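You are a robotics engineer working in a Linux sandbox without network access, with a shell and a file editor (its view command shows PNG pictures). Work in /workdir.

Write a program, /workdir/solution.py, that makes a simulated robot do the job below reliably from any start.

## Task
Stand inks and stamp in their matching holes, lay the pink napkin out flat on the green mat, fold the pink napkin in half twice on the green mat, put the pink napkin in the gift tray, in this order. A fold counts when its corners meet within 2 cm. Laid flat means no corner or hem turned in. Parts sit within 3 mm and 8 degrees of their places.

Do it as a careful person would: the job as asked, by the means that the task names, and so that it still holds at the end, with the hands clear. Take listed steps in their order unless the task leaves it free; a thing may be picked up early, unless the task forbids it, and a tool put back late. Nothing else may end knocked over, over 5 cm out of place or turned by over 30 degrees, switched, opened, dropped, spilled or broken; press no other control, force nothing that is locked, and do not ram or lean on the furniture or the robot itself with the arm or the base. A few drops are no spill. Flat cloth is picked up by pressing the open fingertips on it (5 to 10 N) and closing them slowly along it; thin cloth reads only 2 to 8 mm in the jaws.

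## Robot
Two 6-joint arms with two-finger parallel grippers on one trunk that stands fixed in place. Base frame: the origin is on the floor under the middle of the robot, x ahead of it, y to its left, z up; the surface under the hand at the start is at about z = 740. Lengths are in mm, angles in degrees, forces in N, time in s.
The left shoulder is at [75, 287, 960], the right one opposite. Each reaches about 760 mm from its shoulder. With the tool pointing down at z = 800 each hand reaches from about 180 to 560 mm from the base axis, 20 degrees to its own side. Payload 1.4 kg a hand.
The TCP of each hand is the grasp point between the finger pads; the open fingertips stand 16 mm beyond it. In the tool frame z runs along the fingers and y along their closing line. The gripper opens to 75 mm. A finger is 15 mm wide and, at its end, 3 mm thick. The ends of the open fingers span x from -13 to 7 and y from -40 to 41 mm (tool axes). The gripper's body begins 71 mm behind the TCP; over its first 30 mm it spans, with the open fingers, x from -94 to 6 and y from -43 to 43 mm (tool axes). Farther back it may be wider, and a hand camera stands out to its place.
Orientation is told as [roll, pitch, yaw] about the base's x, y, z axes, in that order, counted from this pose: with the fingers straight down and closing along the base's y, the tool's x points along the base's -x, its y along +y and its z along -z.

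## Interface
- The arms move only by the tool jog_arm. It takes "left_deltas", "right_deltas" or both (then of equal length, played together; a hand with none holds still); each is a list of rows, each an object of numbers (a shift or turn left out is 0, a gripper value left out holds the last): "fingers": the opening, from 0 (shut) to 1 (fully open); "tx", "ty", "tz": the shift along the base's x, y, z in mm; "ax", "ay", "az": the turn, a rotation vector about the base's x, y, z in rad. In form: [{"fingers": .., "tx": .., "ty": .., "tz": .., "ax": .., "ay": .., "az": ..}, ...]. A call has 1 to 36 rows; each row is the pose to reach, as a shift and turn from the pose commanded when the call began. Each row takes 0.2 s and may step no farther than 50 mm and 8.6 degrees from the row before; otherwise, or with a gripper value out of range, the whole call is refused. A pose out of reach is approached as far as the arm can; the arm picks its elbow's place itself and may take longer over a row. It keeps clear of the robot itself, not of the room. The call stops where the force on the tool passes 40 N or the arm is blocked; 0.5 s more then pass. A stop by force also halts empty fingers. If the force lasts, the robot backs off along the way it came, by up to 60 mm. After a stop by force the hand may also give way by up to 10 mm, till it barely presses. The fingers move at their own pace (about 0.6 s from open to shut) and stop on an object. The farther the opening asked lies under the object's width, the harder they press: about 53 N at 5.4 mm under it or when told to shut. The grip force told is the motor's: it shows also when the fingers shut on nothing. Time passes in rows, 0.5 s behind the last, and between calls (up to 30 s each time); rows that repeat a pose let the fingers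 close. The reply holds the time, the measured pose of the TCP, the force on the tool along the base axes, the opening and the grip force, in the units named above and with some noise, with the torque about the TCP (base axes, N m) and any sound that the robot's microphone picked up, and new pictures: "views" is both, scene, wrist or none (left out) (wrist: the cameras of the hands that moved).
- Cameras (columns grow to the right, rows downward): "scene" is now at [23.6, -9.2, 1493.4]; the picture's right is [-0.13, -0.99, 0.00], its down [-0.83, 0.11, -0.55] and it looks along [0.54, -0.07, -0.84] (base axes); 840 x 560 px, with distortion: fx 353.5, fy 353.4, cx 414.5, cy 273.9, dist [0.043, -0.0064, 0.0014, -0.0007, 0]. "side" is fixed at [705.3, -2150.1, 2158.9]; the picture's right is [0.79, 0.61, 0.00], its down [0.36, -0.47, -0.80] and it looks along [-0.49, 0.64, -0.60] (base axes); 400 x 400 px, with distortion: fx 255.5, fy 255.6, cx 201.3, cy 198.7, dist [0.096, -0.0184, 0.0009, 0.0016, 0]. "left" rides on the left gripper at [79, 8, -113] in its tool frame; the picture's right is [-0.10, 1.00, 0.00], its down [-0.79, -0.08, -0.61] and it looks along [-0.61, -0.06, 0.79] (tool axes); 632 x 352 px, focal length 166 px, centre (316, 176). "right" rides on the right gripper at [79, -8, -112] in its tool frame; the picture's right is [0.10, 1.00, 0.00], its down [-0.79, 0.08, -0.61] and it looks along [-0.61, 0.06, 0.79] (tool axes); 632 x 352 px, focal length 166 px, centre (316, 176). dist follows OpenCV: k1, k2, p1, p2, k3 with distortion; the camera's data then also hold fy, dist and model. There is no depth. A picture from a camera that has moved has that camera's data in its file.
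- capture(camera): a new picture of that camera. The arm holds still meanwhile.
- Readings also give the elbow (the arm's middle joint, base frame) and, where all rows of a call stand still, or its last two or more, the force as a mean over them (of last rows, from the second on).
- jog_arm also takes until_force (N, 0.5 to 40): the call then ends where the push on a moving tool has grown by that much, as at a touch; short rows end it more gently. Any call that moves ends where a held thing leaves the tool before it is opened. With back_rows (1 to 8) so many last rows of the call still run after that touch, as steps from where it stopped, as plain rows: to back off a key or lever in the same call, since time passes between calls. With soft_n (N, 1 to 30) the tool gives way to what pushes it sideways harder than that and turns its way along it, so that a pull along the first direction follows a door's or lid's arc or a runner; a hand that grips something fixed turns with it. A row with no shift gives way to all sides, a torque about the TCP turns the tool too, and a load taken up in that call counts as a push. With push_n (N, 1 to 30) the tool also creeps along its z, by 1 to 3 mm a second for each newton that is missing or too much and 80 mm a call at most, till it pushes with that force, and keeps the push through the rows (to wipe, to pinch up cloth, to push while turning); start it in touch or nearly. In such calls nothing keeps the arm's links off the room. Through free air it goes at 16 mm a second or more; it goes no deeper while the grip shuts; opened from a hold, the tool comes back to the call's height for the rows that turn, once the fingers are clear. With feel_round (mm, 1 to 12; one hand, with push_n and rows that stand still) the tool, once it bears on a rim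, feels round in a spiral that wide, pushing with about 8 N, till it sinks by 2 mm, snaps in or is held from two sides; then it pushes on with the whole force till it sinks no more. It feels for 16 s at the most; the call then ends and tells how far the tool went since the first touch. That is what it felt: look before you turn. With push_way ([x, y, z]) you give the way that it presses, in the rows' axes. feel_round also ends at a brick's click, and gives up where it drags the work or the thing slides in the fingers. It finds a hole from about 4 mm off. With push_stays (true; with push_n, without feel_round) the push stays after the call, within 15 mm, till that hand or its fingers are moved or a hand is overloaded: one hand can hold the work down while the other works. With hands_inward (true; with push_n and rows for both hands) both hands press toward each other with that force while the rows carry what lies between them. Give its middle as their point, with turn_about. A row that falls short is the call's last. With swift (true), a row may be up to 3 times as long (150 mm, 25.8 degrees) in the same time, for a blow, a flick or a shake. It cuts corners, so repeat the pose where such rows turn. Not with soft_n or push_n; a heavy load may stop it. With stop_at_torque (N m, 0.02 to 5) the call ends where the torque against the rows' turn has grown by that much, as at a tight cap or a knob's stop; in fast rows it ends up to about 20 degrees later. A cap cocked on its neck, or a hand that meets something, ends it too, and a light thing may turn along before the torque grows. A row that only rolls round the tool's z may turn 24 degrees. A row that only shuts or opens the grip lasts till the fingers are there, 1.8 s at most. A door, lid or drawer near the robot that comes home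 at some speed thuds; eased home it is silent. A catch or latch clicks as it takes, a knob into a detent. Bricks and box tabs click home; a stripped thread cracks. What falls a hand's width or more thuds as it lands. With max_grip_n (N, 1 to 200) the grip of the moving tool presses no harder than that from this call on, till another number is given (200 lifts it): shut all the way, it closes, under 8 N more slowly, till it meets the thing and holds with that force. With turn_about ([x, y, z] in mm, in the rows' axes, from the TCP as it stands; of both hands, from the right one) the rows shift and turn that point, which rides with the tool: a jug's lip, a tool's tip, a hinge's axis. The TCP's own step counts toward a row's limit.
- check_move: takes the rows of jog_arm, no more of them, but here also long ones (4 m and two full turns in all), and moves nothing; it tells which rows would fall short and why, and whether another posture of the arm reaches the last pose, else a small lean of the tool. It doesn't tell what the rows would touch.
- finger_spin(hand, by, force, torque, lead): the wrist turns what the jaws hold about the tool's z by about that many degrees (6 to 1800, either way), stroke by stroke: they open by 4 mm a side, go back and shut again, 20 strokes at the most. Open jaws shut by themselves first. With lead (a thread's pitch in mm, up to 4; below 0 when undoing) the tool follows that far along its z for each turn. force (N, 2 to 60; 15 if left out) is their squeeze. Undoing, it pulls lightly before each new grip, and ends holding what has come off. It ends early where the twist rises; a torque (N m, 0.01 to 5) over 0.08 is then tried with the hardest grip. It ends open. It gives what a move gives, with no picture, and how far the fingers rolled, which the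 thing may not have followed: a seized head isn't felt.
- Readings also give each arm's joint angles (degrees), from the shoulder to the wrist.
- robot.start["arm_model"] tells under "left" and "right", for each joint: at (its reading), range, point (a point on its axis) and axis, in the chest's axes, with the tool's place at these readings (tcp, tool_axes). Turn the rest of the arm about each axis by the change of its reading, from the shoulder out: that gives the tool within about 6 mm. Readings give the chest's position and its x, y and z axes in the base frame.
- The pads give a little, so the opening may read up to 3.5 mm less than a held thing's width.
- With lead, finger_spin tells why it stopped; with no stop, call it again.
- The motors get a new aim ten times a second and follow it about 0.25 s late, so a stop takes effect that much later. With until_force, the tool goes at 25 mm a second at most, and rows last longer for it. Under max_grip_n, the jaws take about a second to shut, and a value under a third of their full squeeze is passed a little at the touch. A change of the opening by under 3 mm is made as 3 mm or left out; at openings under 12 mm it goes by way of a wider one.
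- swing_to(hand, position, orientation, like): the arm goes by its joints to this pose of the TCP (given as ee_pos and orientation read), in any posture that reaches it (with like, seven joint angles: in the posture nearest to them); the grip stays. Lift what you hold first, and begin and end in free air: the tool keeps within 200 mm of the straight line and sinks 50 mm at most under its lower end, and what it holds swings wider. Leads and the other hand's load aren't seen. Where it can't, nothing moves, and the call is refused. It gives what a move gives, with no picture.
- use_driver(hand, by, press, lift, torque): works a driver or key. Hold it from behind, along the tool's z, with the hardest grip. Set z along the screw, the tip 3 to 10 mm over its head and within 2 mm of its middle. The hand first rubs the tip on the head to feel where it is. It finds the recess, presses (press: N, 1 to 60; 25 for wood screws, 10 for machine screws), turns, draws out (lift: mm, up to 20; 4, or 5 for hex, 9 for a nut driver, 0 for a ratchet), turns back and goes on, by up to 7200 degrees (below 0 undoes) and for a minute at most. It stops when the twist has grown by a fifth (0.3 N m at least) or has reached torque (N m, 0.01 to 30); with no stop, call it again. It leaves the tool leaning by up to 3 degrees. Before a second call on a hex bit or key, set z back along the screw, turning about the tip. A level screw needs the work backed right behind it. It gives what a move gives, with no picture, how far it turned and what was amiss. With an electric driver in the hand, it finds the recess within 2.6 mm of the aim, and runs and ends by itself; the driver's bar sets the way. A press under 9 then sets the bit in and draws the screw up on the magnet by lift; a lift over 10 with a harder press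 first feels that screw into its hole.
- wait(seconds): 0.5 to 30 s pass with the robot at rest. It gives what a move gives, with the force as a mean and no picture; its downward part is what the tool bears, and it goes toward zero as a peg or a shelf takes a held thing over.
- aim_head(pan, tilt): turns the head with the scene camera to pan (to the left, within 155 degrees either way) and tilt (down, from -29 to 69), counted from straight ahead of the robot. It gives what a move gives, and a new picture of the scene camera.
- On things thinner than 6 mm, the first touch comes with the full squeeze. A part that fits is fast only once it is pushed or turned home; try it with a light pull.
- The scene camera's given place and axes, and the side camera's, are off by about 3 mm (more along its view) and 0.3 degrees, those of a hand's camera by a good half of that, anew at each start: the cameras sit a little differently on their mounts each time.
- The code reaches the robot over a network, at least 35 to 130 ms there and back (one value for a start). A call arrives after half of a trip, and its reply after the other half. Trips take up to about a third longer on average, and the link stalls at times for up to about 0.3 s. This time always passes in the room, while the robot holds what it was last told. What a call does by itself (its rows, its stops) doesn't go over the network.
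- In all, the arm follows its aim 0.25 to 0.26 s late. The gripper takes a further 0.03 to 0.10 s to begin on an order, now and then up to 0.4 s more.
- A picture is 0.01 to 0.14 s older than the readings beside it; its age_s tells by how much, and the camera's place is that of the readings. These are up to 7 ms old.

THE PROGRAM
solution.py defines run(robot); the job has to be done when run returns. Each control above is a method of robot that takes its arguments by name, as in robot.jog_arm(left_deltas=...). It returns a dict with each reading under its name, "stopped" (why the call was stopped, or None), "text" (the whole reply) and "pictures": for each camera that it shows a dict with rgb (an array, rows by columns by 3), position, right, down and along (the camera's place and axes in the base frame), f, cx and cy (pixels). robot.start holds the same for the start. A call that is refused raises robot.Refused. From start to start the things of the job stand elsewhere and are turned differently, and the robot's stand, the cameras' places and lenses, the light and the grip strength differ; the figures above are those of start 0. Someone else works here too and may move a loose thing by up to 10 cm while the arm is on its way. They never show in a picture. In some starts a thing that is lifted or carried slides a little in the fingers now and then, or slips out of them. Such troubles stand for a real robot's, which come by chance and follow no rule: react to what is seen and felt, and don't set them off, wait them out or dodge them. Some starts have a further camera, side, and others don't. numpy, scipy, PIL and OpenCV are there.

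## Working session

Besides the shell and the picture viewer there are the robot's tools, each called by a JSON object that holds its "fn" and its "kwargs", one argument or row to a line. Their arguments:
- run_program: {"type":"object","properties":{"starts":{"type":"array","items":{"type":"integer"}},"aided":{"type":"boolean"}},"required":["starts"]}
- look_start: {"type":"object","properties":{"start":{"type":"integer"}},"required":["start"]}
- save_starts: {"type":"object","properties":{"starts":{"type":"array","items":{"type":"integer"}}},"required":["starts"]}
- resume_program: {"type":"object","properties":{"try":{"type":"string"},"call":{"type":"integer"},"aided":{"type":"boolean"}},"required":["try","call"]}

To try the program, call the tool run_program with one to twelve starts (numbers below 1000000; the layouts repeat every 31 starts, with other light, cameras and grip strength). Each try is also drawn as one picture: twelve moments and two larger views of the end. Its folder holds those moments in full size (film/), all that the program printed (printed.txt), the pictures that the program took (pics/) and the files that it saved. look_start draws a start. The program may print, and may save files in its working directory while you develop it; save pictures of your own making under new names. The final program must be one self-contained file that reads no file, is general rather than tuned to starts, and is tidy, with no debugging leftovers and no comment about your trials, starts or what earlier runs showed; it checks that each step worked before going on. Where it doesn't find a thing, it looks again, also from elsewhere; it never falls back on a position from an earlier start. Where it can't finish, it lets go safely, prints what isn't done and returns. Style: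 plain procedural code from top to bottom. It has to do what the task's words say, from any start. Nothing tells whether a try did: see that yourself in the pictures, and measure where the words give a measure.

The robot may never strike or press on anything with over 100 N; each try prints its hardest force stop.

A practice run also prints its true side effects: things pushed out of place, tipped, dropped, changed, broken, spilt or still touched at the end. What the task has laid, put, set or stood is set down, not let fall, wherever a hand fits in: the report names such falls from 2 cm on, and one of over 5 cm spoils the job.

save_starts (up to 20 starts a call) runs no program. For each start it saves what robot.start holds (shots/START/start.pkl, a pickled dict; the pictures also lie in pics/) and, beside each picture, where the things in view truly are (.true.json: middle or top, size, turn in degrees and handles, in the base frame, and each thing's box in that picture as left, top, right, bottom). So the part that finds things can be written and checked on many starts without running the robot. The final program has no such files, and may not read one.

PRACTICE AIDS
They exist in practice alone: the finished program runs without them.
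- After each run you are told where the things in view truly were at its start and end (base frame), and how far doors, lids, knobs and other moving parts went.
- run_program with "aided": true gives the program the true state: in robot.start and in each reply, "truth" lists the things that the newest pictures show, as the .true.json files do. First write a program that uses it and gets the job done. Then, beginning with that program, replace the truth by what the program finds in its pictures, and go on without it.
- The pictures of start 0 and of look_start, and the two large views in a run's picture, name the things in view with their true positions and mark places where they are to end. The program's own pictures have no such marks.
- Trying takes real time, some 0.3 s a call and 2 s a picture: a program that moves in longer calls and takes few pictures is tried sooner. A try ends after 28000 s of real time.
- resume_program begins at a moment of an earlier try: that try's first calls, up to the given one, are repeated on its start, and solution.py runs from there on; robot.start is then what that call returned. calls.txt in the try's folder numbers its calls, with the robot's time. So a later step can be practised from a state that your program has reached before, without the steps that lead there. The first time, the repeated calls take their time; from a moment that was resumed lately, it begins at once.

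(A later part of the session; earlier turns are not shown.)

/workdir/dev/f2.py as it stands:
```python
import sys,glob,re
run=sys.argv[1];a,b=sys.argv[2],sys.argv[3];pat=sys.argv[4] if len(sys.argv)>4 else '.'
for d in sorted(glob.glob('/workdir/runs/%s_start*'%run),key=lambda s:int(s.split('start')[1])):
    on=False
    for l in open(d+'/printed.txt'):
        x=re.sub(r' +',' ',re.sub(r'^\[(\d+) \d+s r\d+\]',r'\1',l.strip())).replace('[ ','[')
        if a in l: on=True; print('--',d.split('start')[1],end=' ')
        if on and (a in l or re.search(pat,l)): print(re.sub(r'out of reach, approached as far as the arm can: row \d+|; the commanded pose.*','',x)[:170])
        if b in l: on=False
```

```bash
cd /workdir; cat dev/p3_parts.py
```

```text
# ---------------------------------------------------------------- keeping clear of things

WALL_FROM_MAT = 545.0
TRUNK_X = 165.0
TRUNK_Z = 842.0
CAMERA = np.array([79.0, 0.0, -112.0])


def hand_points(opening):
    """Points on the fingers, the gripper's body and the camera, in the tool's axes."""
    points = [(7 - share * (20 + 0.8 * (TIP - z)), way * (opening / 2 + outer * thick), z)
              for z, thick in ((16, 3), (6, 7), (-4, 11), (-14, 15), (-26, 21), (-40, 30), (-55, 38))
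              for share in (0, 0.33, 0.67, 1) for way in (-1, 1) for outer in (0, 1)]
    return np.vstack([points, grid([-94, -70, -45, -20, 6], [-43, -20, 0, 20, 43], [-71]),
                      grid([62, 85, 108], [-26, 0, 26], [-95, -140])])


def off_tray(S, points):
    """How far points are from the tray, seen from above."""
    return np.linalg.norm(np.maximum(np.abs(to_frame(S['tray'], points)) - TRAY_HALF, 0), axis=-1)


def within_floor(S, points):
    """How far points are inside the walls round the tray's free floor, seen from above."""
    return (FLOOR_HALF - np.abs(to_frame(S['tray'], points) - FLOOR_MIDDLE)).min(-1)


def room(S, side, pose, points, spared=None):
    """How far these points of the hand, and the arm, keep from the table, wall, trunk, tray and standing things."""
    p, R = pose
    body, points = points[:, 2] < -60, points @ R.T + p
    pan, shoulder, elbow, wrist = joints_for(S, side, p, R)[:4]
    link = rot([0, 0, pan]) @ rot([0, shoulder + elbow + wrist, 0])
    motors = p + R @ [-44, 0, -166] + np.array([[105, 0, 0], [0, 0, 74], [0, 0, -50]]) @ link.T
    gaps = [points[body, 2].min() - MAT_Z,
            S['mat'][1] + WALL_FROM_MAT - max(points[:, 1].max(), motors[:, 1].max() + 45),
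            np.maximum(points[:, 0] - TRUNK_X, points[:, 2] - TRUNK_Z).min(),
            (np.linalg.norm(points[:, :2] - arm_base(side), axis=1) - np.interp(points[:, 2], (920, 960), (62, 90))).min(),
            np.max([off_tray(S, points), within_floor(S, points), points[:, 2] - RIM_Z + 6], 0).min()]
    posts = [(*foot[:2], 13, foot[2] + 40) for colour, foot in S['feet'].items() if colour != spared]
    posts += [(*foot[:2], 11.5, foot[2] + 58) for colour, foot in S['feet'].items() if colour != spared]
    for x, y, radius, top in posts + S['heap']:
        gaps.append(np.maximum(np.hypot(points[:, 0] - x, points[:, 1] - y) - radius, points[:, 2] - top).min())
    return min(gaps)


def strain(S, side, pose, points):
    """The cost of a pose that is near the joints' limits or near other things."""
    spare = margin(S, side, *pose)
    if spare < 2:
        return np.inf
    gap = room(S, side, pose, points)
    return 0.6 * max(10 - spare, 0) + max(9 - gap, 0) + 20 * max(2 - gap, 0)


def best_grasp(S, side, colour, foot, leans, grips, picking):
    """The cheapest (cost, yaw, lean, grip) for holding a part that stands at foot.  For picking it has to be in sight."""
    bearing = heading(foot[:2] - arm_base(side))
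    best = (np.inf, None, None, None)
    for height, size in grips:
        points = hand_points(size + (20 if picking else 8))
        for turn, lean in grid(np.arange(-90, 91, 10), leans):
            cost = abs(turn) / 12 + abs(lean - 12) / 5 + (height - 28) / 2 + 4 * S['setbacks'][colour] * S['dice'].random()
            cost += 4 * max(-SIDES[side] * bearing - 62, 0)
            if cost < best[0]:
                R = tool(bearing + turn, lean)
                low, high = tips_at(foot + UP * height, R), tips_at(foot + UP * (height + 70), R)
                spare = min(margin(S, side, *low), margin(S, side, *high))
                if spare > 3:
                    gap = min(room(S, side, low, points, colour), room(S, side, high, points, colour))
                    cost += 0.6 * max(14 - spare, 0) + 0.8 * max(10 - gap, 0) + 5 * max(3 - gap, 0)
                    for p in (low[0], high[0])[:2 * picking]:
                        sight = np.linspace(CAMERA, R.T @ (foot - p), 20)[:-2]
                        cost += 1.5 * np.clip(8 - room(S, side, (p, R), sight, colour), 0, 12)
                    best = min(best, (cost, bearing + turn, lean, (height, size)), key=lambda entry: entry[0])
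    return best


def round_the_base(side, start, goal):
    """Poses from start to goal on a way that keeps off the arm's own base."""
    way = []
    for share in np.linspace(0, 1, 2 + int(np.linalg.norm(goal[0] - start[0]) / 80))[1:]:
        p, R = between(start, goal, share)
        outward = p[:2] - arm_base(side)
        least = min(300, np.linalg.norm(start[0][:2] - arm_base(side)) + 500 * share,
                    np.linalg.norm(goal[0][:2] - arm_base(side)) + 500 * (1 - share))
        way.append((at(arm_base(side) + unit(outward) * max(np.linalg.norm(outward), least), p[2]), R))
    return way


def travel(S, side, goal, clear=870.0, **options):
    """Takes an empty hand up, across and down to a pose, its fingertips at least this high on the way."""
    start = S['aim'][side]
    first, last = [(at(p, max(p[2], clear - TIP * R[2, 2])), R) for p, R in (start, goal)]
    way = [first] if start[0][2] < first[0][2] - 5 else []
    if first[0][2] > last[0][2] + 120:
        first = at(0.3 * start[0] + 0.7 * goal[0], last[0][2] + 70), between(start, goal, 0.7)[1]
        way.append(first)
    return move(S, {side: way + round_the_base(side, first, last) + [goal]}, step=42, **options)


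def withdraw(S, sides=tuple(SIDES)):
    """Lifts the hands straight up and parks them."""
    paths = {}
    for side in sides:
        p, R = S['aim'][side]
        if np.linalg.norm(p - parked(side)[0]) > 10:
            paths[side] = [(at(p, max(p[2], 880)), R), parked(side)]
    if paths and not move(S, paths, step=44, hold=1):
        park(S, sides)


# ---------------------------------------------------------------- standing the inks and the stamp in their holes

def hole_place(S, colour):
    return from_frame(S['tray'], HOLES[colour], FLOOR_Z)


def look_for_tray(S):
    """Finds the tray, turning the head if need be, and gives the picture."""
    withdraw(S)
    for pan in (None, 20, -20, 0):
        if pan is not None:
            S['robot'].aim_head(pan=pan, tilt=56)
        pic = head_picture(S)
        tray = find_tray(pic, S['mat'][:2] + [-200, 40], S['mat'][:2] + [250, 500])
        if tray is not None:
            S['tray'] = tray
            S['feet'] = {colour: hole_place(S, colour) for colour in S['placed']}
            return pic
    raise Trouble('the gift tray is not in view')


def sightings(S, pic, colour, least):
    """The places beside the tray where a picture shows this part standing, the likeliest first."""
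    return [foot for score, foot in standing_parts(pic, colour, S['mat'][:2] + [-260, -620], S['mat'][:2] + [330, 300])
            if score > least and off_tray(S, foot) > 10
            and sum(np.linalg.norm(foot - wrong) < 15 for wrong in S['not found at'][colour]) < 3]


def note_parts(S, pic):
    """Notes where the picture shows those parts standing whose places are not known."""
    for colour in PARTS:
        if colour not in S['feet'] and (found := sightings(S, pic, colour, 0.15)):
            S['feet'][colour] = found[0]


def seated(S, pic, colour):
    """How well a picture fits the part standing in its hole."""
    near = hole_place(S, colour) + grid(np.arange(-6, 7), np.arange(-6, 7), [0])
    return part_scores(pic, likeness(pic, colour), PARTS[colour], near, np.tile(UP, (len(near), 1))).max()


def survey(S):
    """Looks for the tray, the parts and the napkin's heap with the head camera."""
    before = S.get('tray')
    pic = look_for_tray(S)
    keep(S, pic, 'survey')  #DEV
    if before is None or np.linalg.norm(S['tray'][:2] - before[:2]) > 35:
        S['tray home'] = S['tray']
    S['placed'] = [colour for colour in PARTS if seated(S, pic, colour) > (0.22 if colour in S['placed'] else 0.4)
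                   or colour in S['placed'] and not sightings(S, pic, colour, 0.4)]
    S['feet'] = {colour: hole_place(S, colour) for colour in S['placed']}
    note_parts(S, pic)
    cells = from_frame(S['mat'], grid(np.arange(-220, 380, 30), np.arange(-560, 300, 30)), TABLE_Z + 15)
    pink = sample(cv2.blur(likeness(pic, 'pink'), (7, 7)), project(pic, cells)) > 0.6
    S['heap'] = [(x, y, 22, 795) for x, y, _ in cells[pink]]


def search(S):
    """Looks over the table with the hands' cameras till a part that is not in its hole shows."""
    for side, ahead, aside in (('right', -60, -330), ('right', 60, -300), ('right', 0, -80), ('left', 0, 120), ('left', 0, 330)):
        spot = at(np.maximum(S['mat'][:2] + [ahead, aside], [350, -520]), 900)
        found = reaching(S, side, spot, None, 0)
        if found and travel(S, side, tips_at(spot, tool(*found)), hold=2):
            note_parts(S, hand_picture(S, side))
        withdraw(S)
        if len(S['feet']) > len(S['placed']):
            return


def sight_part(S, side, colour, foot, reach, least):
    """Where the hand's camera sees the part standing, near a place, or None."""
    pic = hand_picture(S, side)
    keep(S, pic, colour)  #DEV
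    found = standing_parts(pic, colour, foot - reach, foot + reach, foot[2])
    say('sight', colour, [(round(float(a), 2), b - foot) for a, b in found[:2]])  #DEV
    if not found or found[0][0] < least:
        return None
    return fit_part(pic, PARTS[colour], found[0][1], UP, np.eye(6)[:2])[0]


def take_part(S, side, colour, yaw, lean, hold):
    """Grips a standing part.  Gives its foot and axis in the tool's axes, or None if it is not in the hand."""
    foot, R, (height, size) = S['feet'][colour], tool(yaw, lean), hold
    if not travel(S, side, tips_at(foot + UP * 85, R), hold=1, fingers={side: size + 20}):
        return None
    seen = sight_part(S, side, colour, foot, 40, 0.24)
    if seen is None or np.linalg.norm(seen - foot) > 20:
        S['not found at'][colour].append(foot)
        return None
    move(S, {side: tips_at(seen + UP * 66, R)}, step=20, hold=1)
    settle(S, [side], 3, 2)
    if not move(S, {side: tips_at(seen + UP * height, R)}, step=15, hold=1):
        return None
    settle(S, [side], 2, 3)
    seen = sight_part(S, side, colour, seen, 9, 0.13)
    if seen is None:
        return None
    move(S, {side: tips_at(seen + UP * height, R)}, hold=1)
    settle(S, [side], 1.5, 3)
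    grip(S, {side: [size + 10, size + 3, 0, 0, 0]}, rows=5)
    say('gripped', width(S, side), miss(S, side))  #DEV
    if not size - 7 < width(S, side) < size + 7:
        grip(S, {side: size + 20})
        return None
    pic = hand_picture(S, side)
    keep(S, pic, 'held')  #DEV
    exact = place_by_mat(pic, S['mat'], False) if off_rim(S['mat'], seen) < 0 else None
    p, R = hand(S, side)
    if exact:
        back = camera_axes(pic) @ camera_axes(exact).T
        p, R = exact['position'] + back.T @ (p - pic['position']), back.T @ R
    seen = at(p + TIP * R[:, 2], MAT_Z if exact else foot[2])
    seen = fit_part(exact or pic, PARTS[colour], seen, UP, np.eye(6)[:2])[0]
    say('held', exact is not None, 'err', truth_error(S, colour, seen), R.T @ (seen - p - TIP * R[:, 2]))  #DEV
    return {'foot': R.T @ (seen - p), 'axis': R.T @ UP, 'width': width(S, side), 'lean': lean, 'from': (seen, yaw)}


def holding(held, foot, yaw):
    """The hand's pose that has the held part upright with its foot at a point."""
    R = tool(yaw, held['lean'])
    R = rot(np.cross(R @ held['axis'], UP)) @ R
    return foot - R @ held['foot'], R


def still_held(S, side, held):
    return width(S, side) > held['width'] - 8


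def carry_part(S, side, colour, held, foot, yaw):
    """Carries the held part to a point, as low as the things on the way allow.  False if it did not get there."""
    start, goal = S['aim'][side], holding(held, foot, yaw)
    ring = np.c_[circle((0, 0), PARTS[colour]['radius'], 8), np.zeros(8)]
    points = np.vstack([hand_points(held['width']), held['foot'] + ring @ start[1]])
    low = (start[0] + start[1] @ held['foot'])[2]
    for z in (758, 785, 820):
        way = [(start[0] + UP * (max(z, foot[2], low) - low), start[1])]
        way += round_the_base(side, way[0], (goal[0] + UP * max(z - foot[2], 0), goal[1]))
        poses = [between(a, b, share) for a, b in zip(way, way[1:]) for share in np.linspace(0.1, 1, 10)]
        if all(room(S, side, pose, points, colour) > 12 for pose in poses[:-1]):
            break
    say('carry at', z)  #DEV
    return (move(S, {side: way[0]}, step=18) and move(S, {side: way[1:] + [goal]}, step=28, hold=1)
            and still_held(S, side, held))


def let_go(S, side, opening):
    """Opens the fingers a little and lifts them off what they held."""
    grip(S, {side: opening}, rows=4)
    p, R = hand(S, side)
    S['aim'][side] = p, R
    move(S, {side: (p + UP * 50, R)}, step=14)


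def set_down(S, side, colour, held, foot, yaw):
    """Stands the held part at a point or, if the way there is barred, where it was taken from."""
    for foot, yaw in ((foot, yaw), held['from'], held['from']):
        if not still_held(S, side, held) or carry_part(S, side, colour, held, foot + UP * 12, yaw):
            break
    if still_held(S, side, held):
        p, R = S['aim'][side]
        move(S, {side: (p - UP * ((p + R @ held['foot'] - foot)[2] + 5), R)}, step=6, hold=2)
        say('set down', miss(S, side))  #DEV
    let_go(S, side, held['width'] + 22)


def elbow_room(S, colour, spots):
    """How far spots on the table are from the tray, the napkin and the other parts."""
    others = [foot[:2] for name, foot in S['feet'].items() if name != colour] + [post[:2] for post in S['heap']]
    return np.min([off_tray(S, spots)] + [np.linalg.norm(spots[:, :2] - other, axis=1) for other in others], 0)


def hand_over(S, colour, lean, hold):
    """Stands the part on a free spot of the mat where the left hand can take it with this lean, or else nearer to there."""
    foot = S['feet'][colour]
    spots = from_frame(S['mat'], grid(np.arange(-150, 100, 25), np.arange(-175, 176, 25)), MAT_Z)
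    far = np.max([np.linalg.norm(spots[:, :2] - arm_base(side), axis=1) for side in SIDES], 0)
    costs = np.maximum(far, 420) + 4 * np.maximum(90 - elbow_room(S, None, spots), 0) + np.maximum(310 - spots[:, 0], 0)
    options = []
    for spot in spots[np.argsort(costs)[:6]]:
        options.append((best_grasp(S, 'left', colour, spot, [lean], [hold], True)[0] + 0.5 * len(options), spot))
    spot = min(options, key=lambda option: option[0])[1]
    options = [(*best_grasp(S, side, colour, foot, np.arange(-36, 62, 6), PARTS[colour]['grips'], True), side) for side in SIDES]
    cost, yaw, lean, hold, side = min(options, key=lambda option: option[0])
    say('hand over', side, colour, spot, cost, yaw, lean, hold)  #DEV
    held = cost < np.inf and take_part(S, side, colour, yaw, lean, hold)
    if not held:
        return False
    spots = spot + grid(np.arange(-150, 51, 25), np.arange(-350, 1, 25), [0])
    spots = spots[(elbow_room(S, colour, spots) > 50) & (np.abs(off_rim(S['mat'], spots)) > 20) & (spots[:, 0] > TRUNK_X + 75)]
    for spot in sorted(spots, key=lambda other: np.linalg.norm(other - spot)):
        cost, yaw = best_grasp(S, side, colour, spot, [lean], [hold], False)[:2]
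        if cost < 30:
            set_down(S, side, colour, held, at(spot, MAT_Z if off_rim(S['mat'], spot) < 0 else TABLE_Z), yaw)
            return True
    set_down(S, side, colour, held, *held['from'])
    return False


def sight_hole(S, colour):
    """The hole's mouth as the left hand's camera sees it, or None."""
    pic = hand_picture(S, 'left')
    keep(S, pic, 'hole')  #DEV
    seen = place_by_tray(pic, S['tray'], S['placed'])
    if seen is None:
        return None
    mouth = from_frame(S['tray'], HOLES[colour], STRIP_Z)
    return pic['position'] + camera_axes(pic) @ camera_axes(seen).T @ (mouth - seen['position'])


def insert_part(S, colour, held, yaw):
    """Dips the tilted part's near edge into the hole, draws it against the wall, rights it and pushes it home."""
    radius = PARTS[colour]['radius']
    ahead, left = at(toward(yaw), 0), at(toward(yaw + 90), 0)

    def tilted(mouth, off, z, tilt):
        p, R = holding(held, mouth, yaw)
        edge, turn = mouth - radius * ahead, rot(-np.radians(tilt) * left)
        return edge + turn @ (p - edge) + off * ahead + z * UP, turn @ R

    def foot():
        p, R = hand(S, 'left')
        return p + R @ held['foot']

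    for pull in (1.5, 2.5, 3.5):
        mouth = sight_hole(S, colour)
        if mouth is None:
            return False
        move(S, {'left': tilted(mouth, 5, 8, 12)}, step=10, turn=4, hold=1)
        settle(S, ['left'], 2, 2)
        mouth = sight_hole(S, colour)
        if mouth is None:
            return False
        move(S, {'left': tilted(mouth, 5, 4, 12)}, hold=1)
        settle(S, ['left'], 1.5, 3)
        fr = np.r_[mouth[:2], np.radians(yaw)]  #DEV
        say('above', to_frame(fr, foot()), (foot() - mouth)[2].round(1), 'true', truth_hole(colour))  #DEV
        move(S, {'left': tilted(mouth, 3, -2, 12)}, step=4, hold=1)
        for count, (z, tilt) in enumerate(((-4, 12), (-8, 12), (-11, 10), (-14, 8), (-17, 5), (-20, 3))):
            if foot()[2] > mouth[2] - 12:
                move(S, {'left': tilted(mouth, -3 - pull * min(count, 4), z, tilt)}, step=4, turn=0.8, hold=1)
                say((z, tilt), to_frame(fr, foot()), (foot() - mouth)[2].round(1), S['reply']['left_force'])  #DEV
        for row in ((-3, -21, 3), (-1, -27, 0)):
            move(S, {'left': tilted(mouth, *row)}, step=4, turn=0.8, hold=1)
            say(row, to_frame(fr, foot()), (foot() - mouth)[2].round(1), S['reply']['left_force'])  #DEV
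        if foot()[2] < mouth[2] - 13 and still_held(S, 'left', held):
            let_go(S, 'left', held['width'] + 10)
            pic = hand_picture(S, 'left')
            keep(S, pic, 'in' + colour); say('seated', colour, seated(S, pic, colour), truth_hole(colour))  #DEV
            return seated(S, pic, colour) > 0.05
        move(S, {'left': holding(held, mouth + UP * 15, yaw)}, step=8, hold=1)
    return False


def stand_part(S, colour):
    """Takes a part one step on: over to the left hand, or into its hole.  False after a setback."""
    hole, foot = hole_place(S, colour), S['feet'][colour]
    cost, yaw, lean, hold = best_grasp(S, 'left', colour, hole, np.arange(-6, 58, 4), PARTS[colour]['grips'], False)
    say('==', colour, hole, cost, yaw, lean, hold, foot)  #DEV
    if cost == np.inf:
        return False
    cost, pick_yaw = best_grasp(S, 'left', colour, foot, [lean], [hold], True)[:2]
    if cost > 30 + 4 * S['setbacks'][colour] or off_rim(S['mat'], foot) > -20:
        return hand_over(S, colour, lean, hold)
    held = take_part(S, 'left', colour, pick_yaw, lean, hold)
    if held is None:
        return False
    if carry_part(S, 'left', colour, held, at(hole, STRIP_Z + 20), yaw) and insert_part(S, colour, held, yaw):
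        S['placed'].append(colour)
        return True
    if width(S, 'left') < held['width'] + 5:
        set_down(S, 'left', colour, held, *held['from'])
    return False


def stand_parts(S):
    """Stands each part in its hole, the hole farthest from the left arm first."""
    S.update({'placed': [], 'setbacks': dict.fromkeys(PARTS, 0), 'not found at': {colour: [] for colour in PARTS}})
    for _ in range(45):
        survey(S)
        if len(S['placed']) == len(PARTS):
            S['heap'] = []
            return
        if len(S['feet']) == len(S['placed']):
            search(S)
        todo = [colour for colour in S['feet'] if colour not in S['placed'] and S['setbacks'][colour] < 8]
        if not todo:
            break
        colour = max(todo, key=lambda name: np.linalg.norm(hole_place(S, name)[:2] - arm_base('left')) - 200 * (S['setbacks'][name] // 3))
        if not stand_part(S, colour):
            S['setbacks'][colour] += 1
            say('SETBACK', colour)  #DEV
    raise Trouble('not in their holes: ' + ', '.join(colour for colour in PARTS if colour not in S['placed']))
```

```bash
cd /workdir; cat dev/p6_tray.py; cat dev/exp26.py; cat dev/tv.py dev/pk.py dev/mock.py; ls runs | tail -30
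```

```text
# ---------------------------------------------------------------- moving the tray, and putting the napkin in it

# Where the tray can be held: (u, v) on a wall and the wall's way in degrees.
WALL_GRIPS = ([(u, v, way) for u in (-103, 103) for v in (-45, -15, 20, 60, 105) for way in (-90, 90)]
              + [(u, 138, way) for u in (-60, 0, 60) for way in (0, 180)])
WALL_OPENING = 20.0
# The way of the fingertips in towing the packet in, as (distance from the middle of the tray's floor, height).
TOW = ((180, 50), (100, 52), (20, 36), (-50, 20), (-106, 16))


def with_tray(S, frame):
    """The scene as it would be with the tray in another frame."""
    scene = dict(S, tray=frame)
    scene['feet'] = {colour: hole_place(scene, colour) for colour in S['placed']}
    return scene


def on_wall(frame, hold, height):
    """The left hand's pose with its fingertips astride the tray's wall, at a height over the rim."""
    u, v, way, lean = hold
    return tips_at(from_frame(frame, [u, v], RIM_Z + height), tool(np.degrees(frame[2]) + way, lean))


def way_between(start, goal, count):
    return np.linspace(start, np.r_[goal[:2], start[2] + wrap(goal[2] - start[2], 2 * np.pi)], count)


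def wall_grip(S, goal, packet=None):
    """The best (cost, hold) for carrying the tray to a frame, with the fingers clear of a packet that lies in it."""
    points = hand_points(WALL_OPENING)
    points, best = points[points[:, 2] < -20], (np.inf, None)
    scenes = [with_tray(S, frame) for frame in way_between(S['tray'], goal, 3)]
    for u, v, way in WALL_GRIPS:
        bias = np.hypot(u, v + 30) / 6 - 17 + abs(v + 30) / 15
        if packet is not None:
            bias += 3 * max(22 - np.linalg.norm(packet - from_frame(S['tray'], [u, v], 0)[:2], axis=1).min(), 0)
        for lean in sorted(range(-15, 42, 4), key=lambda lean: abs(lean - 5)):
            cost = bias + abs(lean - 5) / 5
            for scene in scenes:
                if cost < best[0]:
                    cost += max(strain(scene, 'left', on_wall(scene['tray'], (u, v, way, lean), z), points) for z in (-16, 40))
            best = min(best, (cost, (u, v, way, lean)), key=lambda entry: entry[0])
    return best


def carry_tray(S, goal, packet=None):
    """Lifts the tray a little by its wall and sets it down in another frame."""
    cost, hold = wall_grip(S, goal, packet)
    say('carry tray', S['tray'] * [1, 1, 57.3], goal * [1, 1, 57.3], cost, hold)  #DEV
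    frames = way_between(S['tray'], goal, 6)
    if cost > 150 or not travel(S, 'left', on_wall(frames[0], hold, 15), hold=1, fingers={'left': WALL_OPENING}):
        return
    settle(S, ['left'], 2, 3)
    move(S, {'left': on_wall(frames[0], hold, -15)}, step=10, hold=1)
    settle(S, ['left'], 2.5, 2)
    if miss(S, 'left')[2] < 6:
        grip(S, {'left': [13, 7, 0, 0]}, rows=4)
        say('wall', width(S, 'left'), miss(S, 'left'))  #DEV
        if (0.9 < width(S, 'left') < 9 and move(S, {'left': on_wall(frames[0], hold, 3)}, step=6, hold=1)
                and move(S, {'left': [on_wall(frame, hold, 3) for frame in frames[1:]]}, step=12, turn=3, hold=2)):
            settle(S, ['left'], 3, 2)
        p, R = S['aim']['left']
        move(S, {'left': (at(p, on_wall(goal, hold, -17)[0][2]), R)}, step=6, hold=2)
    let_go(S, 'left', WALL_OPENING)


def move_tray(S, goal, within=12.0, loaded=False):
    """Brings the tray to a frame and checks that it got there.  loaded: the folded napkin lies in it."""
    for count in range(5):
        pic = look_for_tray(S)
        off = S['tray'] - goal
        say('tray off', off[:2], wrap(np.degrees(off[2])))  #DEV
        if np.linalg.norm(off[:2]) < within and abs(wrap(np.degrees(off[2]))) < within / 2:
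            return True
        if count < 4:
            packet = napkin_outline(pic, S['mat'], FLOOR_Z + 10) if loaded else None
            steps = [frame for frame in way_between(S['tray'], goal, 4)[:0:-1] if wall_grip(S, frame, packet)[0] < 90]
            carry_tray(S, steps[0] if steps else goal, packet)
    return False


def tray_faults(S, frames):
    """By how many mm the tray, in each of these frames, would come too near the wall, the trunk or the table's edge."""
    rim = in_frames(frames, oblong(-TRAY_HALF[0], *TRAY_HALF))
    return np.maximum([rim[..., 1].max(1) - S['mat'][1] - WALL_FROM_MAT + 25, TRUNK_X + 25 - rim[..., 0].min(1),
                       S['mat'][0] - 165 - frames[:, 0]], 0).sum(0)


def make_room(S):
    """Moves the tray to the left where it, or what stands in it, is in the way of the work on the mat."""
    def lack(frames):
        rim = in_frames(frames, oblong(-TRAY_HALF[0], *TRAY_HALF))[..., 1].min(1)
        holes = in_frames(frames, list(HOLES.values()))[..., 1].min(1)
        return np.maximum(max(S['mat'][1] + 160, 90) - rim, 210 - holes)

    if lack(S['tray'][None])[0] > 0:
        changes = grid([-40, 0, 40], np.arange(10, 330, 10), np.radians(np.arange(-90, 91, 10)))
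        frames = S['tray'] + changes
        costs = 2 * np.maximum(lack(frames) + 25, 0) + 5 * tray_faults(S, frames) + np.abs(changes) @ [0.1, 0.1, 12]
        move_tray(S, min(frames[np.argsort(costs)[:12]], key=lambda frame: wall_grip(S, frame)[0] // 20), 20)


def closed_corner(line):
    """The frame at the packet's near left corner, where all its layers join; its x runs along the diagonal."""
    corners = four_corners(line)
    middle = corners.mean(0)
    corner = corners[((corners - middle) @ toward(115)).argmax()]
    frame = np.r_[corner, np.radians(heading(middle - corner))]
    return np.r_[from_frame(frame, [to_frame(frame, line)[:, 0].min(), 0], 0)[:2], frame[2]]


def towing(S, frame, ahead, height):
    """The pose of the left hand with its fingertips on a frame's x axis, and closing along it."""
    point, yaw = from_frame(frame, [ahead, 0], MAT_Z + height), wrap(np.degrees(frame[2]) + 110, 180) - 20
    return max((tips_at(point, tool(yaw, lean)) for lean in range(4, 42, 2)), key=lambda pose: min(margin(S, 'left', *pose), 8))


def nip(S, corner, inside):
    """Grips the packet's corner: one finger rests on it, and the other one comes up to that from outside."""
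    openings = np.linspace(inside + 10, 0, 7)
    above = [towing(S, corner, inside - openings[0] / 2, height) for height in (50, 15)]
    if not (travel(S, 'left', above[0], hold=1, fingers={'left': openings[0]}) and move(S, {'left': above[1]}, step=15, hold=1)):
        return False
    settle(S, ['left'], 2, 3)
    a = nap()  #DEV
    poses = [pressing(S, 'left', towing(S, corner, inside - opening / 2, 2), 2.5) for opening in openings]
    move(S, {'left': poses[0]}, step=8, hold=2)
    if not move(S, {'left': poses[1:]}, hold=2, fingers={'left': openings[1:]}):
        grip(S, {'left': 0})
    say('nip', inside, corner * [1, 1, 57.3], width(S, 'left'), to_frame(corner, tips(S, 'left')), gaps().max(), (to_frame(corner, nap()) - to_frame(corner, a)).T.round().tolist())  #DEV
    return move(S, {'left': towing(S, corner, inside - 8, 12)}, step=8, hold=1) and holds_cloth(S, 'left')


def lane(tray, slant):
    """The frame in the middle of the tray's floor whose x runs to one (slant 1) or the other (-1) of its free corners."""
    return np.r_[from_frame(tray, FLOOR_MIDDLE, 0)[:2], tray[2] + np.radians(90 + 45 * slant)]


def dock(S, corner):
    """The frame for the tray that has a free corner just before the packet's corner, and the slant of the lane from there."""
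    options = []
    for swerve, slant in grid(np.arange(-40, 21, 4), [-1, 1]):
        way = corner[2] + np.radians(swerve)
        turn = way - np.radians(90 + 45 * slant)
        frame = np.r_[from_frame(np.r_[from_frame(np.r_[corner[:2], way], [-190, 0], 0)[:2], turn], -FLOOR_MIDDLE, 0)[:2], turn]
        cost = abs(swerve) / 2 + abs(wrap(np.degrees(turn - S['tray'][2]))) / 15 + tray_faults(S, frame[None])[0] / 2
        cost += strain(with_tray(S, frame), 'left', towing(S, lane(frame, slant), *TOW[-1]), hand_points(20))
        options.append((cost, frame, slant, swerve))
    say('dock', [(round(c), (f * [1, 1, 57.3]).round().tolist(), int(w), int(v)) for c, f, w, v in sorted(options, key=lambda o: o[0])[:3]])  #DEV
    options = sorted(options, key=lambda option: option[0])[:5]
    return min(options, key=lambda option: option[0] + min(wall_grip(S, option[1])[0], 60))[1:3]


def put_in_tray(S, line):
    """Brings the tray up to the packet, and tows that by its closed corner over the wall.  True if it lies neatly inside."""
    for inside in (19, 23, 27, 27):
        look_for_tray(S)
        frame, slant = dock(S, closed_corner(line))
        if not move_tray(S, frame, 14):
            raise Trouble('the tray cannot be brought up to the napkin')
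        line = look_at_napkin(S, z=CLOTH_Z + 4)
        checkpoint(S, 'staged%d' % DEV['calls'])  #DEV
        S['last'] = lane(S['tray'], slant)  #DEV
        if misfit(line, 158, 156) > 22:
            return False
        if nip(S, closed_corner(line), inside):
            move(S, {'left': [towing(S, lane(S['tray'], slant), *stage) for stage in TOW]}, step=10, turn=4, hold=2)
        release(S, ['left'], 20, 12)
        S['tag'] = 'tray'  #DEV
        line = look_at_napkin(S, z=CLOTH_Z + 4)
        judged(S, line)  #DEV
        if off_tray(S, line).min() < 1:
            return lies_in_tray(S, line)
    return False


def lies_in_tray(S, line):
    say('in tray', within_floor(S, line).min().round(), misfit(line, 160, 156))  #DEV
    return within_floor(S, line).min() > -12 and misfit(line, 160, 156) < 30


def take_out(S):
    """Lifts a napkin that has come to lie badly off the tray, and lays it on the mat."""
    for _ in range(4):
        look_for_tray(S)
        line = look_at_napkin(S)
        if off_tray(S, line).min() > 0:
            return
        cost, *bite = bite_near(S, 'left', line, line.mean(0) + S['dice'].normal(0, 15, 2))
        frame = best_frame(S, frames_round(S, np.arange(0, 360, 30)), oblong(0, 300, 80), [('left', (0, 0), 500), ('left', (330, 0), 520)])
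        if cost < np.inf and pinch(S, {'left': bite}):
            lay(S, frame, 330, {'left': (0, None, 0)})
        release(S)
def run(robot):
    S=restore(robot)
    try:
        for v in VARIANT:
            S['tag']='before';line=look_at_napkin(S);C=four_corners(line);yaw=heading(C[0]-C[3]);a=nap()
            end,n,pose=edge_grab(S,'right',C[3]+v[0]*toward(yaw),yaw,1,*v[1:])
            def rel():
                p,R=hand(S,'right');c=nap()[2:]+np.r_[S['mat'][:2]-DEV['truth']['green mat_top']['top'][:2],0];return ((c-p-TIP*R[:,2])@R).round().tolist()
            r0=rel();move(S,{'right':[pose(end,6),pose(end+10*n,50)]},step=12,hold=1);keep(S,hand_picture(S,'right'),'held');r1=rel()
            move(S,{'right':[pose(end,10)]},step=12,hold=1);w=width(S,'right')
            release(S,['right'],30)
            say('   in hand',r0,r1,'w',w,'after',(nap()-a)[2:].tolist(),gaps()[:2])
        shown(S,'end')
    except Exception: print(traceback.format_exc())
    print(' \n'*1100)
# tv.py out cols size scale files...
exec(open('/workdir/dev/lib.py').read())
r=[topview(f,int(sys.argv[3]),float(sys.argv[4])) for f in sys.argv[5:]]
montage(sys.argv[1],[a[0] for a in r],int(sys.argv[2]),[a[2] for a in r])
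# pk.py out cols scale crop files...   montage of kept pictures
import sys,pickle,cv2,numpy as np
out,cols,sc=sys.argv[1],int(sys.argv[2]),float(sys.argv[3])
crop=None if sys.argv[4]=='-' else list(map(int,sys.argv[4].split(',')))
ims=[]
for f in sys.argv[5:]:
    pic=pickle.load(open(f,'rb'))[0];im=pic['rgb'][:,:,::-1]
    if 'side' in pic:
        if crop: im=im[crop[1]:crop[3],crop[0]:crop[2]]
        s=sc
    else:
        im=im[90:430,200:660];s=sc*((crop[3]-crop[1]) if crop else 352)/340
    im=cv2.resize(im,None,fx=s,fy=s,interpolation=cv2.INTER_CUBIC if s>1 else cv2.INTER_AREA)
    cv2.putText(im,f.split('/')[-1][:-4],(4,14),0,0.5,(0,255,255),1);ims.append(im)
H=max(i.shape[0] for i in ims);W=max(i.shape[1] for i in ims)
M=np.zeros(((len(ims)+cols-1)//cols*H,cols*W,3),np.uint8)
for k,i in enumerate(ims): M[k//cols*H:k//cols*H+i.shape[0],k%cols*W:k%cols*W+i.shape[1]]=i
cv2.imwrite(out,M)
# mock.py checkpoint.pkl head pictures...  : runs solution.py on a perfect robot that shows these pictures in turn
import sys,pickle,base64,zlib,os,numpy as np
src=open('/workdir/solution.py').read();G={};exec(compile(src,'solution.py','exec'),G)
ck=open(sys.argv[1],'rb').read();G['RESUME']=base64.b64encode(zlib.compress(ck)).decode();S0=pickle.loads(ck)[0]
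pics=[pickle.load(open(f,'rb'))[0] for f in sys.argv[2:]];os.chdir('/tmp/x')
Rot=G['Rotation'];DOWN=G['DOWN']
class Mock:
    Refused=ValueError
    def __init__(s):
        s.pose={k:G['forward'](k,S0['command'][k]) for k in ('left','right')};s.w=dict(left=75,right=75);s.t=0;s.start=s.reply()
    def reply(s):
        r={'t':s.t,'stopped':None,'text':'t: 0','pictures':{k:s.pic(k) for k in s.pose}}
        for k,(p,R) in s.pose.items():
            r[k+'_ee_pos']=list(p);r[k+'_orientation']=list(Rot.from_matrix(R@DOWN).as_euler('xyz',degrees=True));r[k+'_width']=s.w[k];r[k+'_force']=[0,0,0];r[k+'_joint angles']=[0]*7
        return r
    def pic(s,k):
        p,R=s.pose[k];A=R@np.array([[0,1,0],[-.79,0,-.61],[-.61,0,.79]]).T
        return dict(rgb=np.zeros((352,632,3),np.uint8),position=p+R@[79,0,-112],right=A[:,0],down=A[:,1],along=A[:,2],f=166,cx=316,cy=176)
    def jog_arm(s,**k):
        for side in s.pose:
            rows=k.get(side+'_deltas')
            if not rows: continue
            p0,R0=last=s.pose[side];assert len(rows)<=36
            for r in rows:
                p=p0+[r.get(a,0) for a in('tx','ty','tz')];R=G['rot']([r.get(a,0) for a in('ax','ay','az')])@R0
                assert np.linalg.norm(p-last[0])<=50 and np.degrees(np.linalg.norm(G['rotvec'](R@last[1].T)))<=8.6
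                last=p,R
                if 'fingers' in r: s.w[side]=max(75*r['fingers'],1.5)
            s.pose[side]=last;n=len(rows)
            if os.environ.get('V'): print('   ',side,n,(p+16*R[:,2]).round(),np.degrees(G['inverse'](side,p,R)).round(),s.w[side])
        s.t+=0.2*n+0.6;return s.reply()
    def wait(s,**k): return s.reply()
    def aim_head(s,**k): return s.capture()
    def capture(s,**k):
        r=s.reply();r['pictures']={'scene':G['nudged'](pics.pop(0) if len(pics)>1 else pics[0],-S0['head error'])};return r
G['run'](Mock())
053_start5
053_start8
054_start2
055_start2
056_start2
057_start2
058_start2
059_start2
060_start2
061_start2
062_start2
063_start2
064_start2
065_start2
066_start2
067_start2
068_start2
069_start2
070_start0
070_start1
070_start12
070_start16
070_start17
070_start18
070_start19
070_start3
070_start4
070_start5
070_start8
070_start9
```

```bash
cd /workdir; ls runs/070_start9 | head -80; ls runs/070_start9/film; python3 dev/f2.py 070 "fold once" JUDGE "JUDGE fold1" | head -60
```

```text
calls.txt
ck_flat648.pkl
ck_flat844.pkl
ck_flat912.pkl
ck_flat991.pkl
ck_folded1020.pkl
ck_folded1056.pkl
ck_folded682.pkl
ck_folded720.pkl
ck_folded873.pkl
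ck_folded941.pkl
ck_in.pkl
ck_parts.pkl
ck_ready.pkl
ck_staged1074.pkl
ck_twice1056.pkl
film
film.png
p029_head_survey.pkl
p031_right_blue.pkl
p037_right_blue.pkl
p041_right_held.pkl
p048_head_survey.pkl
p050_left_blue.pkl
p058_left_blue.pkl
p064_left_held.pkl
p067_left_hole.pkl
p070_left_hole.pkl
p084_left_inblue.pkl
p086_head_survey.pkl
p088_right_red.pkl
p093_right_red.pkl
p099_right_held.pkl
p1000_right_centre.pkl
p1020_head_fold1.pkl
p1027_left_centre.pkl
p1044_right_fin.pkl
p1046_right_taken.pkl
p1056_head_fold2.pkl
p106_head_survey.pkl
p1074_head_fold2.pkl
p1089_head_tray.pkl
p108_left_red.pkl
p1105_head_home.pkl
p112_left_red.pkl
p115_left_held.pkl
p118_left_hole.pkl
p121_left_hole.pkl
p133_left_inred.pkl
p135_head_survey.pkl
p137_right_yellow.pkl
p143_right_yellow.pkl
p149_right_held.pkl
p156_head_survey.pkl
p158_left_yellow.pkl
p166_left_yellow.pkl
p171_left_held.pkl
p174_left_hole.pkl
p178_left_hole.pkl
p193_left_inyellow.pkl
p195_head_survey.pkl
p197_right_green.pkl
p203_right_green.pkl
p207_right_held.pkl
p214_head_survey.pkl
p216_left_green.pkl
p223_left_green.pkl
p229_left_held.pkl
p232_left_hole.pkl
p235_left_hole.pkl
p249_left_ingreen.pkl
p251_head_survey.pkl
p253_right_brown.pkl
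p260_right_brown.pkl
p266_right_held.pkl
p273_head_survey.pkl
p275_left_brown.pkl
p283_left_brown.pkl
p289_left_held.pkl
p292_left_hole.pkl
00_0s.png
01_207s.png
02_480s.png
03_773s.png
04_991s.png
05_1211s.png
06_1416s.png
07_1610s.png
08_1699s.png
09_1828s.png
10_1883s.png
11_1907s.png
-- 0 581 fold once [380. -17.8 0. ] 135.17858459421925 [[-153.0, 149.0, 154.0, -155.0], [158.0, 139.0, -158.0, -145.0]] [7. 15. 1. 9.]
608 JUDGE fold1 [28 4 293 311 312 292] rect [159 320] area 221 sides [158 310 152 318] [[135, 130, 127, 131], [153, 134, -159, -158]] [4 24 2 1]
-- 0 681 fold once [380. -17.8 0. ] 136.39984519143198 [[-155.0, 150.0, 153.0, -155.0], [157.0, 147.0, -154.0, -155.0]] [6. 11. 2. 6.]
710 JUDGE fold1 [14 3 300 311 312 299] rect [159 320] area 222 sides [158 314 156 319] [[134, 135, 132, 135], [153, 141, -159, -158]] [3 11 2 1]
-- 3 402 fold once [340. -20.9 0. ] 136.19483756892413 [[-155.0, -155.0, 153.0, 150.0], [-156.0, 157.0, 156.0, -159.0]] [1. 1. 2. 1.]
428 JUDGE fold1 [312 315 3 1 314 313] rect [159 318] area 221 sides [161 316 152 314] [[134, 139, 136, 133], [-152, 160, 162, -153]] [1 2 2 1]
-- 4 432 fold once [360. -68.5 0. ] 136.36231883212602 [[152.0, -150.0, -156.0, 156.0], [156.0, 147.0, -158.0, -155.0]] [4. 10. 1. 1.]
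458 JUDGE fold1 [8 4 311 309 313 307] rect [158 319] area 222 sides [158 311 154 319] [[130, 137, 139, 140], [156, 154, -157, -153]] [6 1 1 1]
-- 4 600 fold once [360. -68.5 0. ] 136.10067307120244 [[-156.0, 152.0, 156.0, -155.0], [148.0, 159.0, -155.0, -152.0]] [1. 1. 1. 8.]
629 JUDGE fold1 [6 6 308 302 308 302] rect [161 318] area 220 sides [159 314 149 317] [[130, 136, 139, 138], [155, 155, -153, -147]] [1 1 1 4]
-- 4 786 fold once [360. -68.5 0. ] 137.1202027892036 [[149.0, 142.0, -153.0, -149.0], [158.0, -140.0, -162.0, 146.0]] [1. 1. 1. 5.]
811 JUDGE fold1 [298 312 294 258 427 393] rect [309 318] area 301 sides [310 317 275 309] [[217, 209, -85, -41], [140, -158, -163, 146]] [1 1 1 5]
-- 4 843 fold once [360. -68.5 0. ] 136.61704485504654 [[150.0, 144.0, -155.0, -146.0], [156.0, -142.0, -153.0, 154.0]] [1. 1. 1. 6.]
869 JUDGE fold1 [293 311 22 12 307 297] rect [162 318] area 223 sides [157 312 159 318] [[134, 125, 142, 123], [154, -139, -153, 158]] [6 3 2 1]
-- 5 570 fold once [360. 69.6 0. ] 136.40270833858875 [[-157.0, -147.0, 161.0, 152.0], [-157.0, 156.0, 154.0, -156.0]] [4. 7. 3. 1.]
596 JUDGE fold1 [311 311 8 5 310 312] rect [160 317] area 222 sides [157 311 157 318] [[139, 136, 138, 134], [-154, 157, 156, -155]] [1 1 9 2]
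-- 5 969 fold once [360. 69.6 0. ] 135.5797293188474 [[158.0, 146.0, -158.0, -153.0], [-158.0, 152.0, 151.0, -153.0]] [5. 6. 2. 1.]
994 JUDGE fold1 [305 309 7 9 310 304] rect [161 317] area 221 sides [156 311 155 317] [[140, 131, 134, 138], [-154, 151, 156, -153]] [13 13 8 4]
-- 8 692 fold once [340. 24.4 0. ] 136.78188449389512 [[159.0, 150.0, -161.0, -158.0], [-158.0, 146.0, 155.0, -159.0]] [1. 1. 1. 2.]
721 JUDGE fold1 [301 311 13 2 313 299] rect [160 319] area 223 sides [158 313 157 319] [[146, 135, 141, 144], [-156, 145, 157, -154]] [1 2 2 1]
-- 8 1096 fold once [340. 24.4 0. ] 136.34850672494184 [[-157.0, 145.0, 153.0, -158.0], [158.0, 143.0, -161.0, -155.0]] [7. 15. 1. 2.]
1130 JUDGE fold1 [26 7 301 313 318 296] rect [158 318] area 220 sides [157 316 150 316] [[136, 130, 137, 143], [161, 144, -157, -152]] [1 20 3 2]
-- 9 648 fold once [340. 1.8 0. ] 135.50526826456692 [[-155.0, -149.0, 155.0, 152.0], [152.0, -145.0, -162.0, 146.0]] [1. 13. 7. 1.]
682 JUDGE fold1 [314 303 9 22 322 295] rect [159 321] area 219 sides [159 319 141 316] [[136, 138, 138, 125], [158, -156, -164, 139]] [5 1 6 2]
-- 9 844 fold once [340. 1.8 0. ] 136.69020131973366 [[152.0, 154.0, -157.0, -148.0], [153.0, -159.0, -151.0, 153.0]] [3. 1. 7. 4.]
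873 JUDGE fold1 [309 308 270 295 418 417] rect [301 321] area 300 sides [276 313 306 313] [[132, 221, -34, -147], [222, -74, -162, 124]] [3 1 6 5]
-- 9 912 fold once [340. 1.8 0. ] 136.77265523763538 [[154.0, 153.0, -159.0, -150.0], [155.0, -157.0, -148.0, 153.0]] [3. 1. 3. 5.]
941 JUDGE fold1 [308 306 270 296 417 417] rect [301 321] area 300 sides [275 315 305 313] [[134, 217, -41, -147], [224, -73, -155, 132]] [3 1 4 6]
-- 9 991 fold once [340. 1.8 0. ] 137.67439178981525 [[154.0, 154.0, -157.0, -156.0], [154.0, -153.0, -155.0, 156.0]] [3. 1. 7. 6.]
1020 JUDGE fold1 [306 312 9 5 313 305] rect [160 317] area 221 sides [151 314 161 318] [[140, 139, 136, 144], [154, -152, -159, 153]] [5 7 1 1]
-- 12 376 fold once [340. 21.3 0. ] 137.53319488441394 [[154.0, -152.0, -158.0, 149.0], [157.0, 156.0, -147.0, -155.0]] [1. 1. 1. 16.]
406 JUDGE fold1 [266 307 310 312 426 418] rect [315 320] area 304 sides [317 315 275 315] [[630, 364, 334, 641], [202, 204, -105, -110]] [1 1 1 12]
-- 12 438 fold once [340. 21.3 0. ] 137.3167476652017 [[161.0, -151.0, -155.0, 155.0], [151.0, 160.0, -157.0, -157.0]] [1. 1. 1. 10.]
464 JUDGE fold1 [2 8 313 310 311 312] rect [159 319] area 223 sides [157 313 157 319] [[140, 139, 138, 133], [153, 155, -158, -157]] [6 6 4 11]
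-- 12 734 fold once [340. 21.3 0. ] 137.05787340552158 [[154.0, 151.0, -158.0, -148.0], [-155.0, 156.0, 151.0, -155.0]] [8. 8. 1. 10.]
763 JUDGE fold1 [307 298 9 15 300 305] rect [161 318] area 222 sides [157 309 158 319] [[136, 135, 139, 131], [-154, 153, 146, -152]] [15 9 5 1]
-- 12 953 fold once [340. 21.3 0. ] 136.89070077389795 [[155.0, -157.0, -154.0, 153.0], [-160.0, -151.0, 160.0, 145.0]] [7. 1. 4. 13.]
982 JUDGE fold1 [4 18 314 304 317 301] rect [156 320] area 215 sides [138 317 153 318] [[134, 132, 140, 138], [-161, -158, 156, 143]] [8 5 1 14]
-- 16 447 fold once [380. 14.4 0. ] 136.78497487732636 [[-158.0, 155.0, 157.0, -157.0], [159.0, 150.0, -160.0, -152.0]] [1. 4. 1. 2.]
475 JUDGE fold1 [272 310 310 314 433 419] rect [309 318] area 303 sides [312 313 276 315] [[407, 679, 703, 393], [180, 173, -137, -134]] [1 3 1 2]
-- 16 510 fold once [380. 14.4 0. ] 136.54676687094195 [[-158.0, 157.0, 158.0, -153.0], [160.0, 146.0, -159.0, -150.0]] [1. 5. 1. 6.]
545 JUDGE fold1 [6 4 309 311 315 305] rect [161 320] area 223 sides [155 314 159 318] [[135, 134, 138, 136], [157, 151, -158, -154]] [5 5 1 1]
-- 18 653 fold once [360. -71.6 0. ] 136.48096288795492 [[-153.0, -154.0, 153.0, 153.0], [-158.0, 152.0, 154.0, -152.0]] [11. 1. 8. 3.]
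680 JUDGE fold1 [309 306 5 9 313 302] rect [162 319] area 223 sides [157 316 159 317] [[136, 134, 136, 137], [-159, 150, 154, -152]] [1 10 13 8]
-- 19 794 fold once [340. -21.9 0. ] 136.96481388518808 [[-153.0, -157.0, 152.0, 156.0], [154.0, -157.0, -156.0, 154.0]] [1. 1. 3. 1.]
824 JUDGE fold1 [307 308 5 4 305 310] rect [161 318] area 222 sides [158 309 158 319] [[137, 140, 135, 140], [152, -155, -153, 155]] [6 1 2 8]
-- 19 984 fold once [340. -21.9 0. ] 134.87329389170972 [[148.0, 148.0, -154.0, -154.0], [144.0, -138.0, -160.0, 151.0]] [17. 18. 4. 6.]
1011 JUDGE fold1 [289 312 260 301 412 409] rect [310 320] area 301 sides [272 314 312 309] [[140, 221, -19, -145], [148, -130, -233, 53]] [17 17 4 6]
-- 19 1034 fold once [340. -21.9 0. ] 136.09763981987146 [[146.0, 147.0, -155.0, -151.0], [148.0, -145.0, -159.0, 153.0]] [17. 15. 3. 4.]
1063 JUDGE fold1 [293 311 259 299 413 408] rect [307 321] area 299 sides [267 315 309 311] [[125, 216, -19, -154], [140, -138, -246, 34]] [16 15 3 4]
-- 19 1120 fold once [340. -21.9 0. ] 136.752708443186 [[146.0, 148.0, -155.0, -155.0], [150.0, -140.0, -155.0, 149.0]] [20. 13. 3. 5.]
1150 JUDGE fold1 [286 311 257 299 411 403] rect [310 319] area 299 sides [262 313 312 314] [[153, 236, 2, -129], [184, -90, -198, 84]] [19 13 4 5]
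-- 19 1186 fold once [340. -21.9 0. ] 137.12250194461035 [[147.0, 146.0, -153.0, -156.0], [150.0, -143.0, -160.0, 151.0]] [18. 12. 3. 4.]
```

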